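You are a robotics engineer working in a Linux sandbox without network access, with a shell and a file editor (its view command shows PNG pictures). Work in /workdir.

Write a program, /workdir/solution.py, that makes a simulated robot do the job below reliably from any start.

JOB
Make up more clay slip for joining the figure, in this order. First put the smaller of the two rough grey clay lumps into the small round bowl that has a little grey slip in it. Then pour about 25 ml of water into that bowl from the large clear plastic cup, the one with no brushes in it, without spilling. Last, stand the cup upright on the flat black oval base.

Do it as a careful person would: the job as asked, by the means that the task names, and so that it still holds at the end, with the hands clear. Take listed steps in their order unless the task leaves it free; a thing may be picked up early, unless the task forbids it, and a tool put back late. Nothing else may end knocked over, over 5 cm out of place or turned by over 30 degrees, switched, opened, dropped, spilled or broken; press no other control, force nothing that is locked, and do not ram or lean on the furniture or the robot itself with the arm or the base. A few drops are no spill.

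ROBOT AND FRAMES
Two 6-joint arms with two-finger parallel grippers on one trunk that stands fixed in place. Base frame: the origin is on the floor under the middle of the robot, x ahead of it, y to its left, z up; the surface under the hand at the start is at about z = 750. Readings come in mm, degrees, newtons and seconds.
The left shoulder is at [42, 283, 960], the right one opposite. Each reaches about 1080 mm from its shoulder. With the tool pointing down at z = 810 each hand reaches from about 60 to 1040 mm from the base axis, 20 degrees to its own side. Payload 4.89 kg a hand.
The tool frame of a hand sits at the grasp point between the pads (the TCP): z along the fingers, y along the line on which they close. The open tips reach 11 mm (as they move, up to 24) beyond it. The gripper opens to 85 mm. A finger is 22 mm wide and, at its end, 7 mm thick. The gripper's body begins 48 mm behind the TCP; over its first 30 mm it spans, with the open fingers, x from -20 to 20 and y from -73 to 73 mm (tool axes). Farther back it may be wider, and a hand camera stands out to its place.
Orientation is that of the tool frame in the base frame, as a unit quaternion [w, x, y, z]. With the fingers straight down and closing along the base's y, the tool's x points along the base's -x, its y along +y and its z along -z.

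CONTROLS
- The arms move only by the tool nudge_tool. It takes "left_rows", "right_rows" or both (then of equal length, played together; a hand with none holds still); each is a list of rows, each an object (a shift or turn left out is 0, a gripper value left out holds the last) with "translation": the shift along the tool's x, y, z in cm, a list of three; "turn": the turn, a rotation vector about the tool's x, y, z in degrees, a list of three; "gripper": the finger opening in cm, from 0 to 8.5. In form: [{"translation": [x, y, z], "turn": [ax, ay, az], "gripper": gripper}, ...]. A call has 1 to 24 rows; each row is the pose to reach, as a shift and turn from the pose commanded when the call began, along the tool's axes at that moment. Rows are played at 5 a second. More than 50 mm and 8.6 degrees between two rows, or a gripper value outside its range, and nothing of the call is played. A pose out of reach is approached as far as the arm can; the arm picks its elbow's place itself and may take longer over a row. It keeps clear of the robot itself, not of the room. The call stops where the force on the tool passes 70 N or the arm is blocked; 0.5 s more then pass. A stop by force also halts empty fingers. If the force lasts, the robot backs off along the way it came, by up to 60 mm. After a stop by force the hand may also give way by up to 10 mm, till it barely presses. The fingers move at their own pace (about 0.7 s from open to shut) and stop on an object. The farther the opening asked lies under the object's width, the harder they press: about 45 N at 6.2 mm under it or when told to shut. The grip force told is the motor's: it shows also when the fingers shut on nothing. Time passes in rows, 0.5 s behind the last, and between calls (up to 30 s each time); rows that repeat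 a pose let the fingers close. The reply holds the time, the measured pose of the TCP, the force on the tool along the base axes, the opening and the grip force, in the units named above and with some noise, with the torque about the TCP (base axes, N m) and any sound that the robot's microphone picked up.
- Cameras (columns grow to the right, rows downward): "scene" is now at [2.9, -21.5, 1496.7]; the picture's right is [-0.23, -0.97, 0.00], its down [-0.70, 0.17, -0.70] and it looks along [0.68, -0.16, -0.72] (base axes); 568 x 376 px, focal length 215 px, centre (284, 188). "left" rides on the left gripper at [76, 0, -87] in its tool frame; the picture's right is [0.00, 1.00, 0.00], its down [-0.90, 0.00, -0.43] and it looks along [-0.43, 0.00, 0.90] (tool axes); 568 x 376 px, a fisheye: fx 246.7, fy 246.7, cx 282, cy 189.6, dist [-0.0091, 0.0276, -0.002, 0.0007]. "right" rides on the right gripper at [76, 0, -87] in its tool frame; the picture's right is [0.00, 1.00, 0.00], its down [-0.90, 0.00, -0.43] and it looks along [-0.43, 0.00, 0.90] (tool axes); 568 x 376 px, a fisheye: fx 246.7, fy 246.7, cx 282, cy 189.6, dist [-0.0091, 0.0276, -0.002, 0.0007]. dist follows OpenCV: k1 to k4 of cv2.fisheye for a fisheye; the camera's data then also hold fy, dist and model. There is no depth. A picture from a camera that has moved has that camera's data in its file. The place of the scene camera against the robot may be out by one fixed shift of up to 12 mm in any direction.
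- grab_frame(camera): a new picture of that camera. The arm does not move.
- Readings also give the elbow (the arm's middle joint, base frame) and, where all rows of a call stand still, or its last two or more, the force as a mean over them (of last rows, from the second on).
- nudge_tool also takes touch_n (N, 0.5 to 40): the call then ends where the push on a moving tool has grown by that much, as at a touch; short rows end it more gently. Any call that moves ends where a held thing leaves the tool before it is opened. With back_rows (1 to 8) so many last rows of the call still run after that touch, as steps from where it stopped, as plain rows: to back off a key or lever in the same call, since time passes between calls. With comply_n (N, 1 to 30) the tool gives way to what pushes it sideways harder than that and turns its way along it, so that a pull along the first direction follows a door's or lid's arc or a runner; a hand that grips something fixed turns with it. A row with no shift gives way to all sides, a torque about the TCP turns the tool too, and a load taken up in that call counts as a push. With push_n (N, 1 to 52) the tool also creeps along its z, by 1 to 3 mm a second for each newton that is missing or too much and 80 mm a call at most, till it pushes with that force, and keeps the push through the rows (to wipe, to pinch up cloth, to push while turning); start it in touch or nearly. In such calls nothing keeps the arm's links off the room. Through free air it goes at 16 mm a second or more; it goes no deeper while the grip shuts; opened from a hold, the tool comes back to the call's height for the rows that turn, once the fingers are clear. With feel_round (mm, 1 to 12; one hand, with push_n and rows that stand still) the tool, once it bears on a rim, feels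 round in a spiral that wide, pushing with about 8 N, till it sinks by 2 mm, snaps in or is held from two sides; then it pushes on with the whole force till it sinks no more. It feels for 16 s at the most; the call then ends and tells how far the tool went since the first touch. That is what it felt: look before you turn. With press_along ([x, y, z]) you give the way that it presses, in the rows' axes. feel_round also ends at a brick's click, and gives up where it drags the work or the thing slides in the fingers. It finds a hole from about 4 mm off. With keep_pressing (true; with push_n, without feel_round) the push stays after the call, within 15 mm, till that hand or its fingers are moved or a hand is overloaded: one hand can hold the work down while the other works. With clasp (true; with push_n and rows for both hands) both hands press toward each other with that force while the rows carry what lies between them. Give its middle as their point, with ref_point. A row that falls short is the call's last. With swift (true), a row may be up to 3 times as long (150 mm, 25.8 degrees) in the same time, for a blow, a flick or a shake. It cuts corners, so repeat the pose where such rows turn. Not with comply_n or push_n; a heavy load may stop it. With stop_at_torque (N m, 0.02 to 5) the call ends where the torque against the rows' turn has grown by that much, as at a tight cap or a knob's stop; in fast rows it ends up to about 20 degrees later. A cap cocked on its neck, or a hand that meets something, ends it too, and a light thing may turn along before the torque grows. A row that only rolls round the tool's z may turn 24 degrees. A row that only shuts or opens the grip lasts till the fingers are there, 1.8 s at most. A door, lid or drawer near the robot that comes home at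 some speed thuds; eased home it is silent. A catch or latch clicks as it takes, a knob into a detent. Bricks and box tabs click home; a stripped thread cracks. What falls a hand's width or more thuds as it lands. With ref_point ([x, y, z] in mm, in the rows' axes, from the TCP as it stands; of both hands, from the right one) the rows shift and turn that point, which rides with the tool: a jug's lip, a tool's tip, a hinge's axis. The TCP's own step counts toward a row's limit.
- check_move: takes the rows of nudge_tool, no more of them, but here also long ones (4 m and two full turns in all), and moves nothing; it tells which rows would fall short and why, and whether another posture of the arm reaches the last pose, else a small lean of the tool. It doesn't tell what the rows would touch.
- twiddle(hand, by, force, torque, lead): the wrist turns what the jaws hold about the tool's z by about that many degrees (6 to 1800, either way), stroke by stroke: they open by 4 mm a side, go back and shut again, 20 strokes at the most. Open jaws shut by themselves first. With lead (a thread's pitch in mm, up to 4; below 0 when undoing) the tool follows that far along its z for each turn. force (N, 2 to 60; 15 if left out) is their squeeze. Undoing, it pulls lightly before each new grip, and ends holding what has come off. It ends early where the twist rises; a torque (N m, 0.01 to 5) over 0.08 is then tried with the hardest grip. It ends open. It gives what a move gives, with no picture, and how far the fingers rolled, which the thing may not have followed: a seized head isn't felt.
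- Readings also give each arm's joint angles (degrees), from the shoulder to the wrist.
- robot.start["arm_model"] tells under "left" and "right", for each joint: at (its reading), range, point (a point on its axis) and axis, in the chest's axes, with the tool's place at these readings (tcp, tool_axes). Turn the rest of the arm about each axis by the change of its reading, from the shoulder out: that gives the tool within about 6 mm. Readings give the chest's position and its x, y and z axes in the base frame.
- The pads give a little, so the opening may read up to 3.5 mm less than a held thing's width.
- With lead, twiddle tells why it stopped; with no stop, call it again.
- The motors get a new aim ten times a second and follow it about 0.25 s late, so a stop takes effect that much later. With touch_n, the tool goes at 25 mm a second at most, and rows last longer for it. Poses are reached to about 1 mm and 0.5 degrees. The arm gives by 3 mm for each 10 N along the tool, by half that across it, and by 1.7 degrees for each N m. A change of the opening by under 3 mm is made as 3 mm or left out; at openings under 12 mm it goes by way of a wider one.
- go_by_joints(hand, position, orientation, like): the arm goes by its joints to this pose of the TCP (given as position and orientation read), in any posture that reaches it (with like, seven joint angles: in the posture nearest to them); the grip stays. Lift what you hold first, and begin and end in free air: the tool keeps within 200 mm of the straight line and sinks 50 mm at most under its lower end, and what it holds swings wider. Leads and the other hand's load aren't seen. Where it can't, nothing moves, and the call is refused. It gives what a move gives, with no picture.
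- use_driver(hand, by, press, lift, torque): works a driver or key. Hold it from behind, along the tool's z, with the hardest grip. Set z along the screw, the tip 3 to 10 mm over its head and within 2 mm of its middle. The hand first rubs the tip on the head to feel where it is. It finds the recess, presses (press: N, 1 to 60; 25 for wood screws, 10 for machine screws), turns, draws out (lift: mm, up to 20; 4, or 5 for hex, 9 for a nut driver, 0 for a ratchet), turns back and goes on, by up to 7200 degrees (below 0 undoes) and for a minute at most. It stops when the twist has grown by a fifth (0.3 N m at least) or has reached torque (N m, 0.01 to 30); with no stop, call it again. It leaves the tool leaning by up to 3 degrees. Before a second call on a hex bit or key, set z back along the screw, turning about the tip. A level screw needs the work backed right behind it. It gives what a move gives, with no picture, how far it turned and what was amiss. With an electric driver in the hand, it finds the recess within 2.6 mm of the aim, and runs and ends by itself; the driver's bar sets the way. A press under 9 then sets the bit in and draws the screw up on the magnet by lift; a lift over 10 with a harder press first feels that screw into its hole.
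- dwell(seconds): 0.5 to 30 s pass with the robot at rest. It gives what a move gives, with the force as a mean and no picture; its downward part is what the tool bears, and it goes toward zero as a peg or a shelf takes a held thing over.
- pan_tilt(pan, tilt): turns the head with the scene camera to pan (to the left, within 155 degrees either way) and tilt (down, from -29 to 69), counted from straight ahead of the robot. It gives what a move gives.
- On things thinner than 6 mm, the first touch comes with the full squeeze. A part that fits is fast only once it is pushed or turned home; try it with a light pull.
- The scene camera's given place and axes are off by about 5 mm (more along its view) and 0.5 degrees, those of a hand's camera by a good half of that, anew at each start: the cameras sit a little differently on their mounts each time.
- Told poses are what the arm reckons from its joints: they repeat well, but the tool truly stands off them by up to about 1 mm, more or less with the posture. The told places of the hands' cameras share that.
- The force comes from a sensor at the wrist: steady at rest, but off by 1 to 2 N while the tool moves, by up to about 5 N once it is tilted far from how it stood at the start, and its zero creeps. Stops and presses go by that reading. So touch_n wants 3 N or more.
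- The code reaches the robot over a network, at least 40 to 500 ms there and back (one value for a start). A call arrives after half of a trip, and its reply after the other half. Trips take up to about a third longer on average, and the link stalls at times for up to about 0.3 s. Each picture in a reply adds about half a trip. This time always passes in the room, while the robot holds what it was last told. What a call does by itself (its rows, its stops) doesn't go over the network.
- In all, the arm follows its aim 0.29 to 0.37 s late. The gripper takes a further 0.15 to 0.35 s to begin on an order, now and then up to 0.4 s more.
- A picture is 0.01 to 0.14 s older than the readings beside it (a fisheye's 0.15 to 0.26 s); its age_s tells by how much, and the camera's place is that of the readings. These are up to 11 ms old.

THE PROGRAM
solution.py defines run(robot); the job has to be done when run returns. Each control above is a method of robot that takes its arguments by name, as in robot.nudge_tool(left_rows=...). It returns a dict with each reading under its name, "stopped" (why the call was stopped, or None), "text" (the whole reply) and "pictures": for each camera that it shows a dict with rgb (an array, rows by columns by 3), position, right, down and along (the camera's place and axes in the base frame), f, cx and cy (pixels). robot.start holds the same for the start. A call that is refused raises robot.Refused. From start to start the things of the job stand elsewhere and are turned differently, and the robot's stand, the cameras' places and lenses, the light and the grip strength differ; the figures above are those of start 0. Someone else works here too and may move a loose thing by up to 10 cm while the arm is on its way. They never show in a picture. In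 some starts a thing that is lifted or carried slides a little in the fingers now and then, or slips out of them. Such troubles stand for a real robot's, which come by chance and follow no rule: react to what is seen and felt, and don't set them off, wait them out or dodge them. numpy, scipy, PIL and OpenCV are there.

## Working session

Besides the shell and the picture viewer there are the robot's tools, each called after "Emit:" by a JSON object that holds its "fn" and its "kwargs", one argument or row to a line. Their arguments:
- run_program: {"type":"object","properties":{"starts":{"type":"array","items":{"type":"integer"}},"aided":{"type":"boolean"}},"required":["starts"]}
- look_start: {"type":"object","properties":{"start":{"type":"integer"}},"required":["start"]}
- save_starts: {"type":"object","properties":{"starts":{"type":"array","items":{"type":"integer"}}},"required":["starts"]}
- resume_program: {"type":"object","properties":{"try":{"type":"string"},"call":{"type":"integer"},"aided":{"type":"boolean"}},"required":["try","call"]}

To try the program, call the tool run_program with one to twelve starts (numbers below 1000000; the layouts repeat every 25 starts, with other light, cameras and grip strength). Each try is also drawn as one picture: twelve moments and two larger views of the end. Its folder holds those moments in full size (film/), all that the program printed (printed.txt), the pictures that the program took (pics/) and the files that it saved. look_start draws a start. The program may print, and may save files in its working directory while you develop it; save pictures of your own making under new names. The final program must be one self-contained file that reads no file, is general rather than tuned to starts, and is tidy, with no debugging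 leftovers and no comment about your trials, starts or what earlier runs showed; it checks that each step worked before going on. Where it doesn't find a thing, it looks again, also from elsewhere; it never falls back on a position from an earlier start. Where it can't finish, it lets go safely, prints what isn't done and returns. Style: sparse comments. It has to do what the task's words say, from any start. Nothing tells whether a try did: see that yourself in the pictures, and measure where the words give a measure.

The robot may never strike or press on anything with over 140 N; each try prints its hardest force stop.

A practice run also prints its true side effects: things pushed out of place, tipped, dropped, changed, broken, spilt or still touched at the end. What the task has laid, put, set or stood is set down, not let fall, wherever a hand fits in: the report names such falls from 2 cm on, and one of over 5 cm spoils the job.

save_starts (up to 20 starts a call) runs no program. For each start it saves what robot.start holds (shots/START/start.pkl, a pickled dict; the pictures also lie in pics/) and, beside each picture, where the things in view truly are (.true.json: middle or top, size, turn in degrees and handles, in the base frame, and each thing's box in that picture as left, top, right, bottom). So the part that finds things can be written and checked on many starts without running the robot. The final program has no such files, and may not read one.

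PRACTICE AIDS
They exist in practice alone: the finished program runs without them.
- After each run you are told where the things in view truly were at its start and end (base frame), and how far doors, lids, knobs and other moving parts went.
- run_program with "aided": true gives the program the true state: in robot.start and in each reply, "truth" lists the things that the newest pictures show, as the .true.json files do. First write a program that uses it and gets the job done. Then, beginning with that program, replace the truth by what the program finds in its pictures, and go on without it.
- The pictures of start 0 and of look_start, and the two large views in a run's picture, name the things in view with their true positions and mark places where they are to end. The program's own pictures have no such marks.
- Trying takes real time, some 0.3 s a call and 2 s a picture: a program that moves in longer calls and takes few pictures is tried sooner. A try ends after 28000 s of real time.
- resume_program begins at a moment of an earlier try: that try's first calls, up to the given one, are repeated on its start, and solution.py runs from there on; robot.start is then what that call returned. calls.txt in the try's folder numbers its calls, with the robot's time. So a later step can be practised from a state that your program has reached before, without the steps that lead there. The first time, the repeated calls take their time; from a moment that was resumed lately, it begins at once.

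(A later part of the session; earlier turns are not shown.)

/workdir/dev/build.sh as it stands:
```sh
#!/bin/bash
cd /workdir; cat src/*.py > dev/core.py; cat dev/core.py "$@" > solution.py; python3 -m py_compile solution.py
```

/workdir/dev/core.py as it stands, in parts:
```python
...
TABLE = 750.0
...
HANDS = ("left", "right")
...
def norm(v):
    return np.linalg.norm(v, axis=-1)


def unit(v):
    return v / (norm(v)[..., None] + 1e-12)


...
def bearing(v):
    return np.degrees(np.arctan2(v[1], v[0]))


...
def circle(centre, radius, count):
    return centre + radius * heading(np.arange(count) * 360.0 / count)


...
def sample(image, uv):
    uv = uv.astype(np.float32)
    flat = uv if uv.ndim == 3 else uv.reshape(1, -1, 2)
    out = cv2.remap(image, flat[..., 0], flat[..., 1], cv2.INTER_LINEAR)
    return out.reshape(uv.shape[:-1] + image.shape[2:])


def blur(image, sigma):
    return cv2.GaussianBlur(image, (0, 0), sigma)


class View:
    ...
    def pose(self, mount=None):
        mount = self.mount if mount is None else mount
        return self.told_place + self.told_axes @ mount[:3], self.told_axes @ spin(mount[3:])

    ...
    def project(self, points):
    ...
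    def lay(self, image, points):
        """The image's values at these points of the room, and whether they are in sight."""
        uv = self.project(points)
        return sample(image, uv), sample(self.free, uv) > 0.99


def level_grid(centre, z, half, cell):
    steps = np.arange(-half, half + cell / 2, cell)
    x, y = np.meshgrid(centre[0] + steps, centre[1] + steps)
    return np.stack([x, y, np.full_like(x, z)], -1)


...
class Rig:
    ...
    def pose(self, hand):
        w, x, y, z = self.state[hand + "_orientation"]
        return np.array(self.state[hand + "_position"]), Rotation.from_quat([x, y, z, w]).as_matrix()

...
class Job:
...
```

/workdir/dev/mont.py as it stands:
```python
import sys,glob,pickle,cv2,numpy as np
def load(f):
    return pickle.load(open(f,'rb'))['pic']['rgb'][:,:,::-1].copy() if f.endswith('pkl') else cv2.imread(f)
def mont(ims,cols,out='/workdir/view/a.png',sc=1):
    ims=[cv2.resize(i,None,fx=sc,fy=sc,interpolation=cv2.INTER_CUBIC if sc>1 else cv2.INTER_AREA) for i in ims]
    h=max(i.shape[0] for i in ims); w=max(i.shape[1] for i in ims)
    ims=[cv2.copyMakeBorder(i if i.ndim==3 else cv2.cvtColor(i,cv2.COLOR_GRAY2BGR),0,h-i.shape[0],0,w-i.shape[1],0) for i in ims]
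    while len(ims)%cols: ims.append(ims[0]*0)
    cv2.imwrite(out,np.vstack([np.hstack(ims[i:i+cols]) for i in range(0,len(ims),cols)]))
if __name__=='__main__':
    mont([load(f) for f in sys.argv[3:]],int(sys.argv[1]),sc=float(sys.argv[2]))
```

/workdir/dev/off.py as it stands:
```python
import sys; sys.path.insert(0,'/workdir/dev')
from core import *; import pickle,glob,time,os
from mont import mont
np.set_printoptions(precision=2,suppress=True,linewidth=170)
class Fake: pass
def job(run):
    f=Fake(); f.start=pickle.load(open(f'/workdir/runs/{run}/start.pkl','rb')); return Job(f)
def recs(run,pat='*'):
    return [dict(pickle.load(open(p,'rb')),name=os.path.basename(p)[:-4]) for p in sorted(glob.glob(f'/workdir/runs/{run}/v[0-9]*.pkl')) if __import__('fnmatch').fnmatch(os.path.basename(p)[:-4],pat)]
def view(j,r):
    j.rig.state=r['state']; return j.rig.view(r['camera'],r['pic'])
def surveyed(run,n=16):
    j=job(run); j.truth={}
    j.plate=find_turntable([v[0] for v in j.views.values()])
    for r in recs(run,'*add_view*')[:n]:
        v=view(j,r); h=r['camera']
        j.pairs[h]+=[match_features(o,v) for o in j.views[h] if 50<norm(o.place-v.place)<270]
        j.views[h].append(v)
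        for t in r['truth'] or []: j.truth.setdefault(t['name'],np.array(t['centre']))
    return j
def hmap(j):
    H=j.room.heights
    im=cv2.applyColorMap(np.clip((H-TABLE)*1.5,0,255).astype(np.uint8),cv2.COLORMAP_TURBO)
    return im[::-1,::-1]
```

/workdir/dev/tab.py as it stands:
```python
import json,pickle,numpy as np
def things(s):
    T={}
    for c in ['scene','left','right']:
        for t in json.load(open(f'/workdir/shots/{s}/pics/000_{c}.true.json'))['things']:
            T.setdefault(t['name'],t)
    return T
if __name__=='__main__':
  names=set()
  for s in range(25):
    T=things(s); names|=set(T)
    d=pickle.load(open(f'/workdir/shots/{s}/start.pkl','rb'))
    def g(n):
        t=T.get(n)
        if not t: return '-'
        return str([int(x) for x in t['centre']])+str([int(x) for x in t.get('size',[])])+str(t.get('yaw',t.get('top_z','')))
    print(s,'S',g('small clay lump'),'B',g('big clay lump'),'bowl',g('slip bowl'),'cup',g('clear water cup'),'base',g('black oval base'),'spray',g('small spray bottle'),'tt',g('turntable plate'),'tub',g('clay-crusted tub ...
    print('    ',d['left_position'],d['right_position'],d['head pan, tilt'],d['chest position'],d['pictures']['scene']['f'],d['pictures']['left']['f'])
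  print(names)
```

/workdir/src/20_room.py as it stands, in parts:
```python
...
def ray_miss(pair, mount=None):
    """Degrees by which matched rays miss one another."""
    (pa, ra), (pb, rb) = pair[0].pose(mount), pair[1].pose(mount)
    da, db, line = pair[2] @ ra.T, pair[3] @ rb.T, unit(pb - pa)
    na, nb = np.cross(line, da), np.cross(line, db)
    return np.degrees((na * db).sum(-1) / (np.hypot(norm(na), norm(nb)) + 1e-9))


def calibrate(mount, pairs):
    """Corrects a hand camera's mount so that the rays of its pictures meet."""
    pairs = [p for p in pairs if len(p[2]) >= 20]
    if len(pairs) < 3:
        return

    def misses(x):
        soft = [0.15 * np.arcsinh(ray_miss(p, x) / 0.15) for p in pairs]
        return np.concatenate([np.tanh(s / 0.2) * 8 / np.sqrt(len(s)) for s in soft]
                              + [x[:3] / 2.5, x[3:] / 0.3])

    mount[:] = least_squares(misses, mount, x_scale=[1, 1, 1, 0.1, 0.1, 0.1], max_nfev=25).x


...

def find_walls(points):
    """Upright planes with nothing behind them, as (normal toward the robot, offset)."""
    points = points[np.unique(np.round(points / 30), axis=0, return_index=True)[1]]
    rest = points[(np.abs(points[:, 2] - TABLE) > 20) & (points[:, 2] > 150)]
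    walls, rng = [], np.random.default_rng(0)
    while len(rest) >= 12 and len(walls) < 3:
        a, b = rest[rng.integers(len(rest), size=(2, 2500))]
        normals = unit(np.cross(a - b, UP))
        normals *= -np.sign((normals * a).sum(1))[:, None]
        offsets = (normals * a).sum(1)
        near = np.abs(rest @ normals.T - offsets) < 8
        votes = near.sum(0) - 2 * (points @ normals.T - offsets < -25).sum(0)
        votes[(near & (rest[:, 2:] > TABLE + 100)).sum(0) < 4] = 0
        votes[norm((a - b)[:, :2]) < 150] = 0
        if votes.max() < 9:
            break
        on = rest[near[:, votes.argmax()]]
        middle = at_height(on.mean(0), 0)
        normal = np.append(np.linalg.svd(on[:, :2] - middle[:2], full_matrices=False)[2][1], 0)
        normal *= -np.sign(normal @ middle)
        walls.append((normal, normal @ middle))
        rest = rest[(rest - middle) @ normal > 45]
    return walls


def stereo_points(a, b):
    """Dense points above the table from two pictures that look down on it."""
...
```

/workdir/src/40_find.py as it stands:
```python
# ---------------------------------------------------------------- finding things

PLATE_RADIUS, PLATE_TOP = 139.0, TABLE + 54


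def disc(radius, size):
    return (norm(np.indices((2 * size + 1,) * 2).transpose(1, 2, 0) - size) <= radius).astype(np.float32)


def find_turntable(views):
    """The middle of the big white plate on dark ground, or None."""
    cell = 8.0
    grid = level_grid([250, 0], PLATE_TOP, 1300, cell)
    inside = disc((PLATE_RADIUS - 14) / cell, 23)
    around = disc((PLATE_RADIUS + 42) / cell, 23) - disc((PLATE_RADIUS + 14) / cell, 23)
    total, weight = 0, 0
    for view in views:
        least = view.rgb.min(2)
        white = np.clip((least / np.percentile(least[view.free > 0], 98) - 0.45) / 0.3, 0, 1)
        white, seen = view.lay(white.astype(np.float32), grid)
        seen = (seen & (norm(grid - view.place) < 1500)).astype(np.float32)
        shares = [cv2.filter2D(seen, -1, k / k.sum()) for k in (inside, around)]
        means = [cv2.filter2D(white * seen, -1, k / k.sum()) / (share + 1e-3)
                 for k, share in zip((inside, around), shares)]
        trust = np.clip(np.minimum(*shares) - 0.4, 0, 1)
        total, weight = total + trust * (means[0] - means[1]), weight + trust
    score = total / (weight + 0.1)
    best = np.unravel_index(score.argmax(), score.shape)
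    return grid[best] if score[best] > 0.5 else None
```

View /workdir/view/a.png

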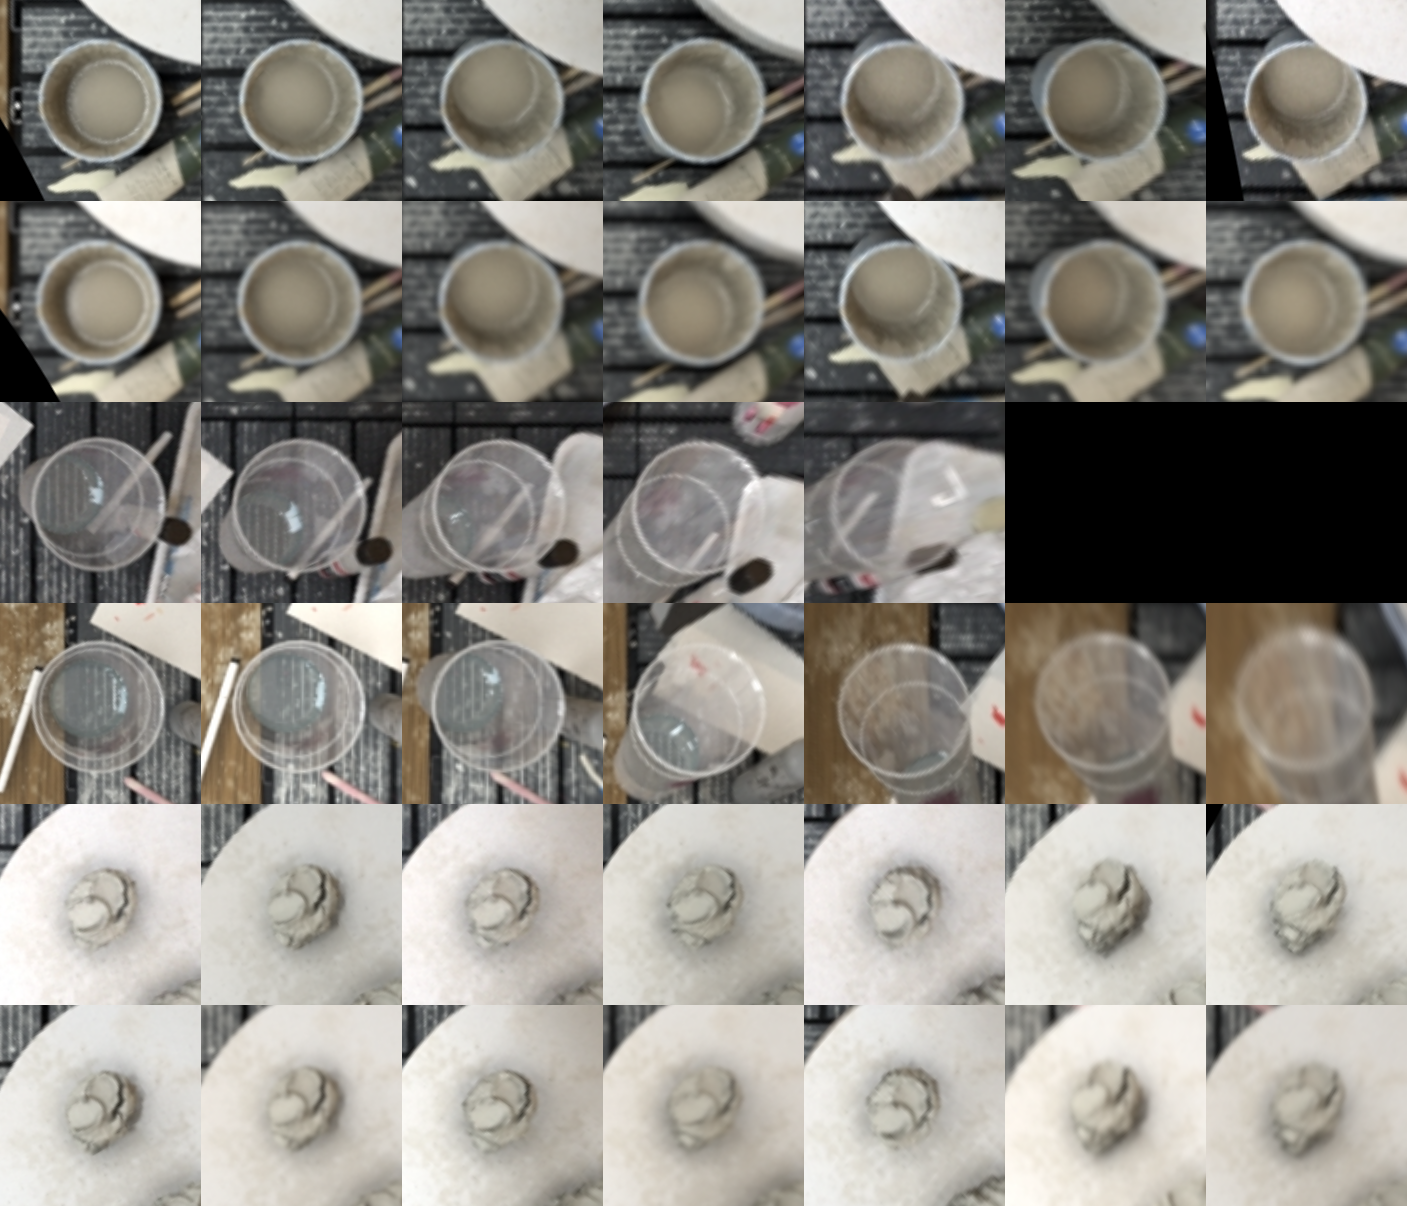

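```bash
cd /workdir && cat >> src/40_find.py <<'E'
def ridges(image, sigma, faint):
    """Bright lines as complex numbers: strength from 0 to 1, and twice the angle of their normal."""
    image = blur(image, sigma)
    xx, yy, xy = (cv2.Sobel(image, -1, *order) * sigma ** 2 / 4 for order in ((2, 0), (0, 2), (1, 1)))
    skew = (yy - xx) / 2 - 1j * xy
    strength = np.maximum(np.abs(skew) - (xx + yy) / 2, 0) * (xx + yy < 0)
    return skew / (np.abs(skew) + 1e-9) * strength / (strength + faint)


def ring_spots(views, near, half, z, radius, shade):
    """Likely middles of a bright level ring, best first."""
    cell = 2.0
    grid = level_grid(near, z, half + radius, cell)
    size = int(radius / cell) + 4
    dy, dx = np.indices((2 * size + 1,) * 2) - size
    ring = np.exp(-0.5 * ((np.hypot(dx, dy) - radius / cell) / 0.8) ** 2)
    ring /= ring.sum()
    turn = 2 * np.arctan2(dy, dx)
    total, weight = 0, 0
    for view in views:
        image, seen = view.lay(shade(view), grid)
        lines = ridges(image, 1.1, 0.02) * seen
        score = (cv2.filter2D(lines.real.astype(np.float32), -1, ring * np.cos(turn))
                 + cv2.filter2D(lines.imag.astype(np.float32), -1, ring * np.sin(turn)))
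        share = cv2.filter2D(seen.astype(np.float32), -1, ring)
        trust = (share > 0.45) * np.clip((750 - norm(grid - view.place)) / 350, 0, 1)
        total, weight = total + trust * score, weight + trust * share
    score = total / (weight + 0.4)
    peaks = (score == ndimage.maximum_filter(score, 11)) & (score > 0.1)
    return grid[peaks][np.argsort(-score[peaks])[:6]]


def line_response(view, image, points, reach):
    """How much like a bright line the image is, along the normals of closed curves."""
    uv = view.project(points)
    tangent = unit(np.roll(uv, -1, -2) - np.roll(uv, 1, -2))
    normal = tangent[..., ::-1] * [1, -1]
    offsets = np.arange(-reach - 4, reach + 4.25, 0.5)
    spots = uv[..., None, :] + offsets[:, None] * normal[..., None, :]
    seen = sample(view.free, spots) > 0.99
    profile = ndimage.gaussian_filter1d(sample(image, spots), 0.6, -2, mode="wrap")
    strength = np.maximum(-5 * ndimage.gaussian_filter1d(profile, 2.2, order=2), 0)
    response = strength / (strength + 0.02) * ndimage.minimum_filter1d(seen, 7)
    return uv, normal, response.reshape(-1, len(offsets)), seen[..., len(offsets) // 2].ravel()


def fit_lines(views, shade, curves, x, spread):
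    """Fits the parameters x of curves(x) to bright lines. Returns them and the share of line found."""
    x, rng = np.array(x, float), np.random.default_rng(0)
    for scale in (1.0, 0.25):
        steps, slopes, responses, seen = np.diag(spread) * scale, [], [], []
        for view in views:
            uv, normal, response, visible = line_response(view, shade(view), curves(x), 30)
            slopes.append(np.stack([((view.project(curves(x + 0.1 * d)) - uv) * normal).sum(-1).ravel() * 20
                                    for d in steps], 1))
            responses.append(response)
            seen.append(visible)
        slopes, responses, seen = np.vstack(slopes), np.vstack(responses), np.concatenate(seen)
        rows, middle = np.arange(len(slopes)), responses.shape[1] // 2
        contrast = responses - ndimage.gaussian_filter1d(responses, 8)
        mean, cover = np.zeros(len(x)), np.eye(len(x))
        for soft in np.geomspace(3.5 * scale, 0.5, 9):
            tries = rng.multivariate_normal(mean, cover, 90 * len(x))
            at = np.clip(middle + tries @ slopes.T, 0, 2 * middle - 1)
            table, low = ndimage.gaussian_filter1d(contrast, soft), at.astype(int)
            score = (table[rows, low] * (low + 1 - at) + table[rows, low + 1] * (at - low)).sum(1)
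            best = tries[np.argsort(0.3 * (tries ** 2).sum(1) - score)[:7 * len(x)]]
            mean, cover = best[:3].mean(0), 1.3 * np.atleast_2d(np.cov(best.T)) + 0.05 * cover
        x = x + mean @ steps
    at = np.clip(np.round(middle + slopes @ mean), 0, 2 * middle).astype(int)
    return x, (contrast[rows, at] > 0.15).sum() / max(seen.sum(), 0.4 * len(seen))


E
cat > dev/t4.py <<'E'
from off import *
for s in (0,1,11,14):
    j=surveyed(f'009_start{s}')
    for h in HANDS: calibrate(j.rig.mounts[h],j.pairs[h])
    V=j.views['left']+j.views['right']
    for name,z,rad,shade in (('slip bowl',790,41,lambda v:0.5*v.light+v.blue),('clear water cup',859,45.5,lambda v:v.light)):
        t=time.time()
        sp=ring_spots(V,j.plate,520,z,rad,shade)
        print(s,name,round(time.time()-t,1))
        for c in sp[:4]:
            t=time.time()
            vs=sorted([v for v in V if v.lay(v.free,circle(c,rad,24))[1].mean()>0.6],key=lambda v:norm(v.place-c))[:4]
            x,sup=fit_lines(vs,shade,lambda x:circle(x[:3],x[3],72)[None],[*c,rad],[3,3,5,2])
            print('   ',(x[:2]-j.truth[name][:2]).round(1),x[2:].round(1),round(sup,2),len(vs),round(time.time()-t,2))
E
cd dev && ./build.sh && python3 t4.py
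```

```text
0 slip bowl 1.3
    [-0.7  0.5] [791.3  41.2] 0.99 4 0.07
    [317.  281.3] [774.8  44.5] 0.92 4 0.07
    [  5.7 148.5] [784.3  40.9] 0.57 4 0.07
    [459.5 -51.3] [796.9  42.9] 0.69 4 0.07
0 clear water cup 1.3
    [-0.4  1.7] [856.1  45.7] 0.96 4 0.07Traceback (most recent call last):
  File "/workdir/dev/t4.py", line 13, in <module>
    x,sup=fit_lines(vs,shade,lambda x:circle(x[:3],x[3],72)[None],[*c,rad],[3,3,5,2])
          ~~~~~~~~~^^^^^^^^^^^^^^^^^^^^^^^^^^^^^^^^^^^^^^^^^^^^^^^^^^^^^^^^^^^^^^^^^^
  File "/workdir/dev/core.py", line 662, in fit_lines
    slopes, responses, seen = np.vstack(slopes), np.vstack(responses), np.concatenate(seen)
                              ~~~~~~~~~^^^^^^^^
    return _nx.concatenate(arrs, 0, dtype=dtype, casting=casting)
           ~~~~~~~~~~~~~~~^^^^^^^^^^^^^^^^^^^^^^^^^^^^^^^^^^^^^^^
ValueError: need at least one array to concatenate
```

```bash
cd /workdir/dev && sed -i 's/^            x,sup=fit_lines/            if not vs: continue\n            x,sup=fit_lines/' t4.py && python3 t4.py
```

```text
0 slip bowl 1.2
    [-0.7  0.5] [791.3  41.2] 0.99 4 0.07
    [317.  281.3] [774.8  44.5] 0.92 4 0.07
    [  5.7 148.5] [784.3  40.9] 0.57 4 0.07
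    [459.5 -51.3] [796.9  42.9] 0.69 4 0.07
0 clear water cup 1.3
    [-0.4  1.7] [856.1  45.7] 0.96 4 0.06
    [-184.7  581.9] [866.7  47. ] 0.44 4 0.06
1 slip bowl 1.3
    [-0.1  1. ] [784.8  41.2] 0.99 4 0.08
    [314.3 282.2] [770.7  44.2] 0.89 4 0.07
    [453.6 -55. ] [798.3  38.2] 0.8 4 0.07
1 clear water cup 1.4
    [ 1.4 -1.2] [857.   45.5] 0.98 4 0.07
    [-180.4  574.3] [866.7  53.2] 1.0 4 0.07
    [-169.2  570.5] [863.7  43. ] 0.46 4 0.07
    [-538.    46.9] [854.9  43.3] 0.47 2 0.04
11 slip bowl 1.3
    [-0.6  1.6] [787.1  41.4] 1.0 4 0.07
    [423.2 -22.6] [770.7  43.9] 0.96 4 0.07
    [ 283.7 -362.4] [795.8  40.2] 0.77 4 0.07
    [ 182.9 -400.9] [784.8  41.5] 0.63 4 0.07
11 clear water cup 1.3
    [0.4 1. ] [855.5  45.4] 1.0 4 0.06
    [277.6 534.5] [870.2  53. ] 1.0 4 0.06
    [277.6 534.2] [870.   52.9] 1.0 4 0.06
    [425.7 444.1] [843.1  43.8] 0.58 4 0.06
14 slip bowl 1.2
    [-1.3  1. ] [791.9  41.2] 0.99 4 0.07
    [314.  282.6] [776.1  43.7] 0.86 4 0.07
    [453.3 -54.3] [799.6  39.4] 0.76 4 0.07
    [ 416.4 -143.5] [789.4  41.3] 0.53 4 0.07
14 clear water cup 1.3
    [-1.5  2.9] [855.6  45.7] 0.97 4 0.06
    [ 60.4 597.6] [867.   46.9] 0.44 4 0.06
    [ 64.6 590.3] [873.6  53.3] 0.99 4 0.06
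    [-333.4  205.8] [859.5  45.3] 0.56 1 0.02
```

```bash
cd /workdir && python3 - <<'E'
import sys; sys.path.insert(0,'dev')
from tab import *
print({tuple(things(s)['slip bowl']['foot_top_z']) for s in range(25) if 'slip bowl' in things(s)}, {tuple(things(s)['slip bowl']['size']) for s in range(25) if 'slip bowl' in things(s)})
s=open('src/20_room.py').read()
a=s.index('def calibrate'); b=s.index('def find_walls')
s=s[:a]+'''def meeting_points(pair, mount=None):
    (pa, ra), (pb, rb) = pair[0].pose(mount), pair[1].pose(mount)
    da, db = pair[2] @ ra.T, pair[3] @ rb.T
    n = np.cross(da, db)
    along = (np.cross(pb - pa, db) * n).sum(-1) / (norm(n) ** 2 + 1e-12)
    return pa + da * along[:, None], (norm(n) > 0.06) & (along > 120)


def triangulate(pair):
    points, good = meeting_points(pair)
    return points[good & (np.abs(ray_miss(pair)) < 0.4)]


def calibrate(mount, pairs):
    """Corrects a hand camera's mount so that the rays of its pictures meet, and on the table top."""
    pairs = [p for p in pairs if len(p[2]) >= 20]
    if len(pairs) < 3:
        return

    def misses(x, on_table):
        soft = [0.15 * np.arcsinh(ray_miss(p, x) / 0.15) for p in pairs]
        heights = [np.mean(meeting_points(p, x)[0][:, 2]) - TABLE for p in on_table]
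        return np.concatenate([np.tanh(s / 0.2) * 8 / np.sqrt(len(s)) for s in soft]
                              + [np.arcsinh(heights), x[:3] / 2.5, x[3:] / 0.3])

    on_table = []
    for _ in range(2):
        mount[:] = least_squares(misses, mount, x_scale=[1, 1, 1, 0.1, 0.1, 0.1], max_nfev=25,
                                 args=(on_table,)).x
        on_table = []
        for pair in pairs:
            z = meeting_points(pair)[0][:, 2]
            low = np.abs(z - TABLE) < 10
            if low.sum() >= 25:
                level = np.abs(z - np.median(z[low])) < 3
                on_table.append((*pair[:2], pair[2][level], pair[3][level]))


'''+s[b:]
open('src/20_room.py','w').write(s)
E
cd dev && ./build.sh && python3 t4.py | grep -A1 -E "^[0-9]" && python3 t2.py
```

```text
{(750.0, 791.0)} {(86.0, 86.0, 41.0)}
0 slip bowl 1.3
    [-0.5  0.7] [790.1  41.3] 0.99 4 0.07
--
0 clear water cup 1.3
    [-0.3  1.5] [857.7  45.8] 0.96 4 0.06
--
1 slip bowl 1.2
    [-0.4  1.1] [790.1  41.3] 0.99 4 0.07
--
1 clear water cup 1.4
    [ 1.4 -1.2] [857.8  45.5] 0.98 4 0.06
--
11 slip bowl 1.3
    [-0.5  1.6] [789.4  41.3] 1.0 4 0.07
--
11 clear water cup 1.4
    [0.4 0.9] [858.   45.5] 1.0 4 0.07
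--
14 slip bowl 1.2
    [-1.5  1. ] [790.2  41.3] 0.99 4 0.08
--
14 clear water cup 1.4
    [-1.5  2.9] [858.   45.7] 0.97 4 0.06
0 left 24 5203 [-0.97  1.04  1.45  0.05  0.38  0.15] 0.068 0.038 table 750.1 0.4
0 right 24 6120 [ 1.9   2.32  0.11 -0.41 -0.1  -0.05] 0.152 0.037 table 750.0 0.4
26 6.9218645095825195
1 left 28 6449 [-0.82  0.25 -5.92 -0.07  0.11  0.03] 0.064 0.038 table 749.9 0.6
1 right 25 6775 [-1.01  0.68 -0.75  0.03 -0.2  -0.1 ] 0.083 0.042 table 750.0 0.4
24 5.952364206314087
11 left 1 498 [0. 0. 0. 0. 0. 0.] 0.041 0.041 table 747.6 0.0
11 right 56 12944 [ 2.2   2.53 -1.21 -0.08 -0.14  0.14] 0.118 0.05 table 749.9 1.4
32 8.027451276779175
14 left 28 7183 [-0.83 -0.26  2.26 -0.21 -0.27  0.03] 0.137 0.035 table 750.0 0.4
14 right 24 5353 [ 0.62  0.75 -1.24 -0.06  0.04 -0.06] 0.063 0.045 table 750.1 0.4
24 5.918660402297974
```

```bash
cd /workdir && cat > dev/t6.py <<'E'
from off import *
def relief(clouds,near,half,cell=2.5):
    n=int(2*half/cell)+1; L=[]
    for c in clouds:
        i=np.round((c[:,:2]-near[:2]+half)/cell).astype(int); ok=((i>=0)&(i<n)).all(1)
        H=np.full((n,n),-1.); np.maximum.at(H,(i[ok,1],i[ok,0]),c[ok,2]); H[H<0]=np.nan; L.append(H)
    L=np.array(L); import warnings; warnings.simplefilter('ignore')
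    return np.nanmedian(L,0)
ims=[]
for s in (0,1,11,14):
    j=surveyed(f'009_start{s}')
    for h in HANDS: calibrate(j.rig.mounts[h],j.pairs[h])
    prs=[(a,b) for h in HANDS for a,b in itertools.combinations(j.views[h][2:],2) if 90<norm(a.place-b.place)<200]
    cl=[stereo_points(a,b) for a,b in prs]
    c=j.truth['small clay lump']
    order=np.argsort([norm((a.place+b.place)/2-c) for a,b in prs])
    for sel in (order,order[:1],order[1:2],order[2:3]):
        H=relief([cl[i] for i in sel],c,125)
        im=cv2.applyColorMap(np.clip(np.nan_to_num(H-790)*5,0,255).astype(np.uint8),cv2.COLORMAP_TURBO)
        im=cv2.resize(im,None,fx=3,fy=3,interpolation=cv2.INTER_NEAREST); cv2.circle(im,(151,151),2,(255,255,255),-1); ims.append(im)
mont(ims,4)
E
cd dev && python3 t6.py
```

```text
(no output)
```

View /workdir/view/a.png

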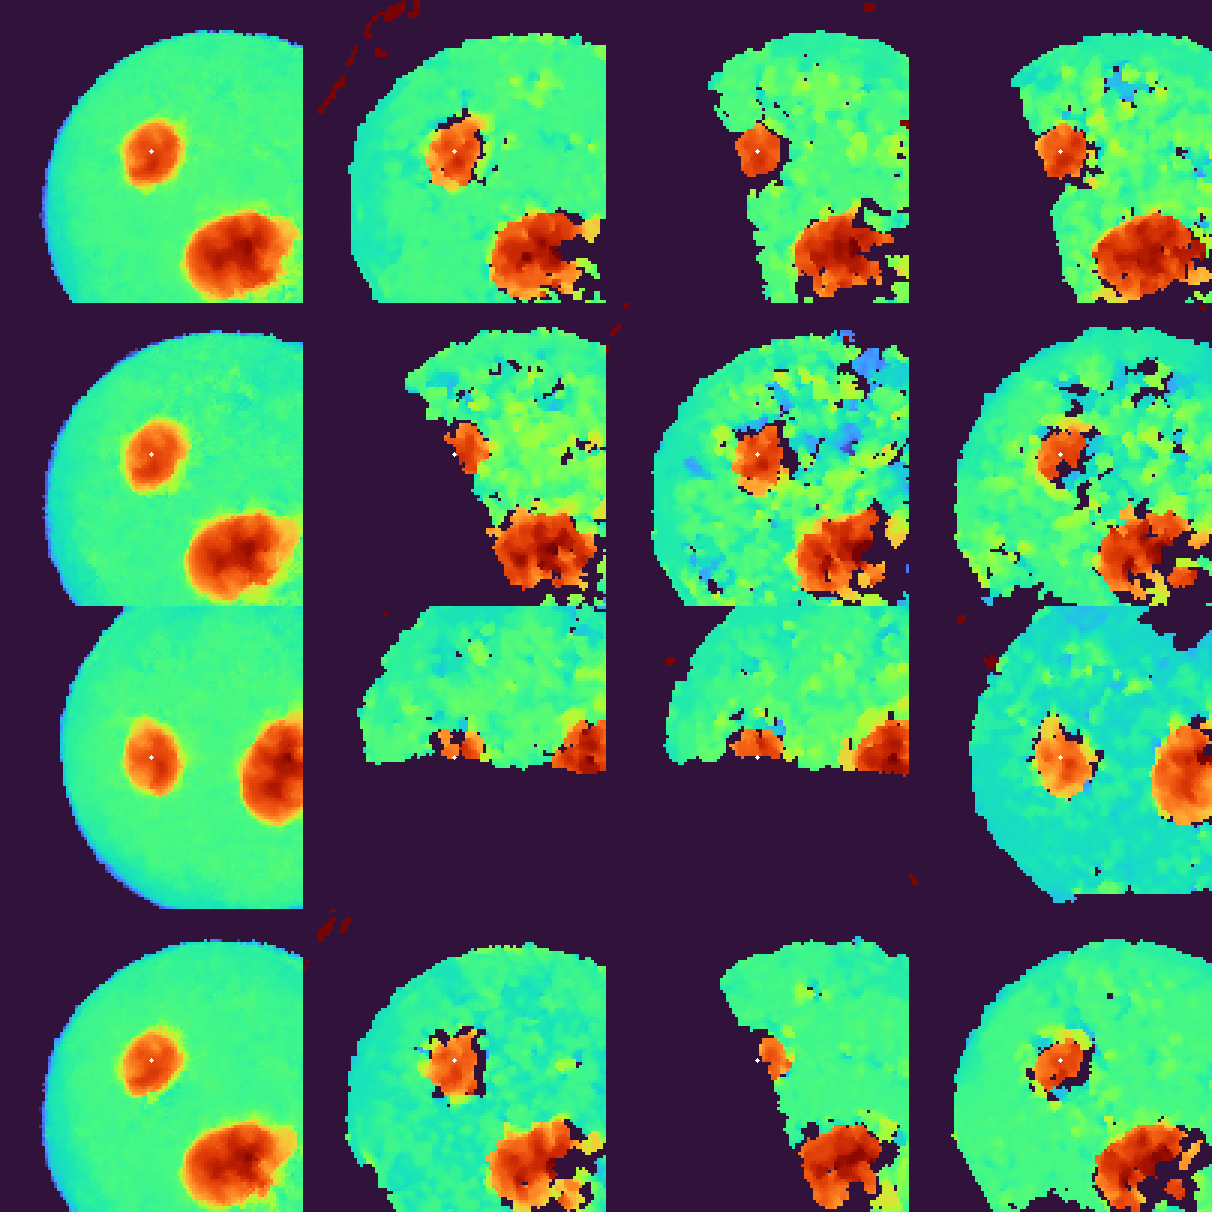

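```bash
cd /workdir && python3 - <<'E'
s=open('src/40_find.py').read()
a=s.index('def ridges')
head='''# ---------------------------------------------------------------- finding things

PLATE_RADIUS, PLATE_TOP = 139.0, TABLE + 54
BOWL_RING, BOWL_TOP, BOWL_FLOOR = 41.3, TABLE + 40, TABLE + 4
BASE_RADIUS, BASE_TOP = 49.0, TABLE + 9
CUP_RING, CUP_HEIGHT = 45.6, 108.0


def disc(radius, size):
    return (norm(np.indices((2 * size + 1,) * 2).transpose(1, 2, 0) - size) <= radius).astype(np.float32)


def find_patch(views, grid, radii, tones):
    """The middle of a round patch of one tone on ground of another, or None."""
    cell = norm(grid[0, 1] - grid[0, 0])
    inner, near, far = (disc(r / cell, int(radii[2] / cell) + 1) for r in radii)
    kernels = [k / k.sum() for k in (inner, far - near)]
    total, weight = 0, 0
    for view in views:
        images, seen = view.lay(np.dstack(tones(view)).astype(np.float32), grid)
        seen = (seen & (norm(grid - view.place) < 1500)).astype(np.float32)
        shares = [cv2.filter2D(seen, -1, k) for k in kernels]
        means = [cv2.filter2D(images[..., i] * seen, -1, kernels[i]) / (shares[i] + 1e-3) for i in (0, 1)]
        trust = np.clip(np.minimum(*shares) - 0.4, 0, 1)
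        total, weight = total + trust * (means[0] + means[1] - 1), weight + trust
    score = total / (weight + 0.1)
    if score.max() < 0.45:
        return None
    labels, _ = ndimage.label(score > score.max() - 0.05)
    return grid[labels == labels.flat[score.argmax()]].mean(0)


def find_turntable(views):
    def tones(view):
        least = view.rgb.min(2)
        white = np.clip((least / np.percentile(least[view.free > 0], 98) - 0.45) / 0.3, 0, 1)
        return white, 1 - white

    return find_patch(views, level_grid([250, 0], PLATE_TOP, 1300, 8), PLATE_RADIUS + np.array([-14, 14, 42]), tones)


def find_base(views, near, half):
    def tones(view):
        log = np.log(view.rgb + 12)
        warm = np.clip((log[..., 0] - log[..., 2] - 0.12) / 0.2, 0, 1)
        dark = np.clip((np.percentile(log[..., 0][view.free > 0], 75) - log[..., 0] - 0.25) / 0.35, 0, 1)
        return dark * (1 - warm), np.maximum(warm, 0.6 * (1 - dark))

    grid = level_grid(near, BASE_TOP - 3, half, 1.5 + half / 250)
    return find_patch(views, grid, BASE_RADIUS + np.array([-5, 6, 22]), tones)


def find_lumps(clouds, near, half, ground):
    """Knobs that rise from ground(points), largest first, as (area, middle, top, narrowest azimuth)."""
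    cell = 2.5
    grid = level_grid(near, 0, half, cell)
    layers = np.zeros((len(clouds),) + grid.shape[:2])
    for layer, cloud in zip(layers, clouds):
        index = np.round((cloud - grid[0, 0])[:, :2] / cell).astype(int)
        inside = ((index >= 0) & (index < len(grid))).all(1)
        np.maximum.at(layer, (index[inside, 1], index[inside, 0]), cloud[inside, 2])
    heights = np.ma.median(np.ma.masked_equal(layers, 0), 0).filled(0) * ((layers > 0).sum(0) >= 2)
    raised = ndimage.binary_closing(heights > ground(grid) + 14, iterations=2)
    labels, count = ndimage.label(ndimage.binary_opening(ndimage.binary_fill_holes(raised), disc(4, 4)))
    lumps = []
    for i in range(1, count + 1):
        points = grid[labels == i]
        narrow = np.linalg.eigh(np.cov(points[:, :2].T))[1][:, 0]
        lumps.append((len(points) * cell ** 2, points.mean(0), np.percentile(heights[labels == i], 90),
                      bearing(narrow)))
    return sorted(lumps, key=lambda lump: -lump[0])


'''
open('src/40_find.py','w').write(head+s[a:])
E
cat > dev/t1.py <<'E'
from off import *
from tab import things
for s in range(25):
    f=Fake(); f.start=pickle.load(open(f'/workdir/shots/{s}/start.pkl','rb')); j=Job(f)
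    V=[v[0] for v in j.views.values()]; T=things(s)
    p=find_turntable(V); t=time.time(); b=find_base(V,p,900)
    tb=T.get('black oval base',{}).get('centre')
    print(s,(p-T['turntable plate']['centre'])[:2].round(),tb,None if b is None else (b-(tb or 0))[:2].round(),round(time.time()-t,1))
for s in (0,1,11,14):
    j=surveyed(f'009_start{s}')
    for h in HANDS: calibrate(j.rig.mounts[h],j.pairs[h])
    V=[v for vs in j.views.values() for v in vs]
    t=time.time(); b=find_base(V,j.plate,800); print(s,b-j.truth['black oval base'],time.time()-t, find_turntable(V)-j.truth['turntable plate'])
    cl=[stereo_points(a,b) for h in HANDS for a,b in itertools.combinations(j.views[h][2:],2) if 90<norm(a.place-b.place)<200]
    for l in find_lumps(cl,j.plate,170,lambda g:np.where(norm((g-j.plate)[...,:2])<PLATE_RADIUS+5,PLATE_TOP,9999)): print('  ',l[0],(l[1]-j.truth['small clay lump'])[:2],round(l[2],1),round(l[3]))
E
cd dev && ./build.sh && python3 t1.py
```

```text
0 [1. 3.] [499.0, -181.0, 754.0] None 0.1Traceback (most recent call last):
  File "/workdir/dev/t1.py", line 8, in <module>
    print(s,(p-T['turntable plate']['centre'])[:2].round(),tb,None if b is None else (b-(tb or 0))[:2].round(),round(time.time()-t,1))
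               ~^^^^^^^^^^^^^^^^^^^
KeyError: 'turntable plate'
```

```bash
cd /workdir/dev && sed -i "s/(p-T\['turntable plate'\]\['centre'\])\[:2\].round()/(p-T.get('turntable plate',{}).get('centre',0))[:2].round()/" t1.py && python3 t1.py
```

```text
0 [1. 3.] [499.0, -181.0, 754.0] None 0.1
1 [682.  18.] [419.0, -311.0, 754.0] [ 746. -100.] 0.1
2 [5. 4.] [344.0, -139.0, 754.0] [ 825. -168.] 0.1
3 [733.  70.] [422.0, -158.0, 754.0] [ 803. -187.] 0.1
4 [0. 3.] [398.0, -224.0, 754.0] None 0.1
5 [787. 119.] [435.0, -21.0, 754.0] [716. 537.] 0.1
6 [742. 118.] [466.0, 159.0, 754.0] [-2.  2.] 0.1
7 [4. 1.] [467.0, -1.0, 754.0] None 0.1
8 [691. 117.] [419.0, -131.0, 754.0] [ 780. -184.] 0.1
9 [794.  64.] [440.0, 34.0, 754.0] [4. 0.] 0.1
10 [734.  75.] [466.0, -252.0, 754.0] [758. -84.] 0.1
11 [-4.  0.] [65.0, -886.0, 754.0] None 0.1
12 [736. 124.] [457.0, -104.0, 754.0] [ 789. -191.] 0.1
13 [-2.  9.] [479.0, -17.0, 754.0] [-7.  3.] 0.1
14 [738.  68.] [455.0, -37.0, 754.0] [-2.  4.] 0.1
15 [738. 120.] [441.0, -166.0, 754.0] [ 820. -309.] 0.1
16 [737. 121.] [535.0, -87.0, 754.0] [ 702. -201.] 0.1
17 [ 3. -0.] [479.0, -289.0, 754.0] None 0.1
18 [738.  65.] [532.0, -123.0, 754.0] None 0.1
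19 [689. 114.] [402.0, -63.0, 754.0] [ 802. -433.] 0.1
20 [742.  60.] [353.0, -256.0, 754.0] None 0.1
21 [752. 125.] [499.0, 73.0, 754.0] None 0.1
22 [744.  63.] [422.0, -274.0, 754.0] [ 15. -15.] 0.1
23 [794.  68.] [460.0, 13.0, 754.0] [705. 455.] 0.1
24 [689.  65.] [374.0, 103.0, 754.0] [ 802. -470.] 0.1
0 [ 775.94 -145.73    2.  ] 0.5881216526031494 [0.   3.29 0.  ]
   5325.0 [72.33 86.75] 836.8 -113
   2218.75 [1.1  1.56] 833.0 -151
1 [-321.27 -264.25    2.  ] 0.5912706851959229 [0. 1. 0.]
   5312.5 [74.18 83.17] 836.5 -113
   2368.75 [3.08 0.29] 832.5 -146
11 [ 510.79 -719.69    2.  ] 0.6113443374633789 [-1.  2.  0.]
   5106.25 [110.23   9.44] 836.6 -156
   2331.25 [1.06 0.72] 832.5 167
14 [-2.35  3.96  2.  ] 0.5934522151947021 [0.5 2.  0. ]
   4993.75 [69.97 85.67] 836.5 -113
   2181.25 [0.21 1.75] 832.4 -143
```

```bash
cd /workdir && cat > dev/t5.py <<'E'
from off import *
from tab import things
ims=[]
for s in range(25):
    f=Fake(); f.start=pickle.load(open(f'/workdir/shots/{s}/start.pkl','rb')); j=Job(f)
    c=np.array(things(s)['black oval base']['centre']); grid=level_grid(c,756,90,1.6)
    row=[]
    for k in ('scene','left','right'):
        v=j.views[k][0]; im,seen=v.lay(v.rgb,grid); im[~seen]=im[~seen]*[1,0.6,1]
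        row.append(im[...,::-1].astype(np.uint8))
    ims.append(np.hstack(row))
mont(ims,4)
E
cd dev && python3 t5.py
```

```text
(no output)
```

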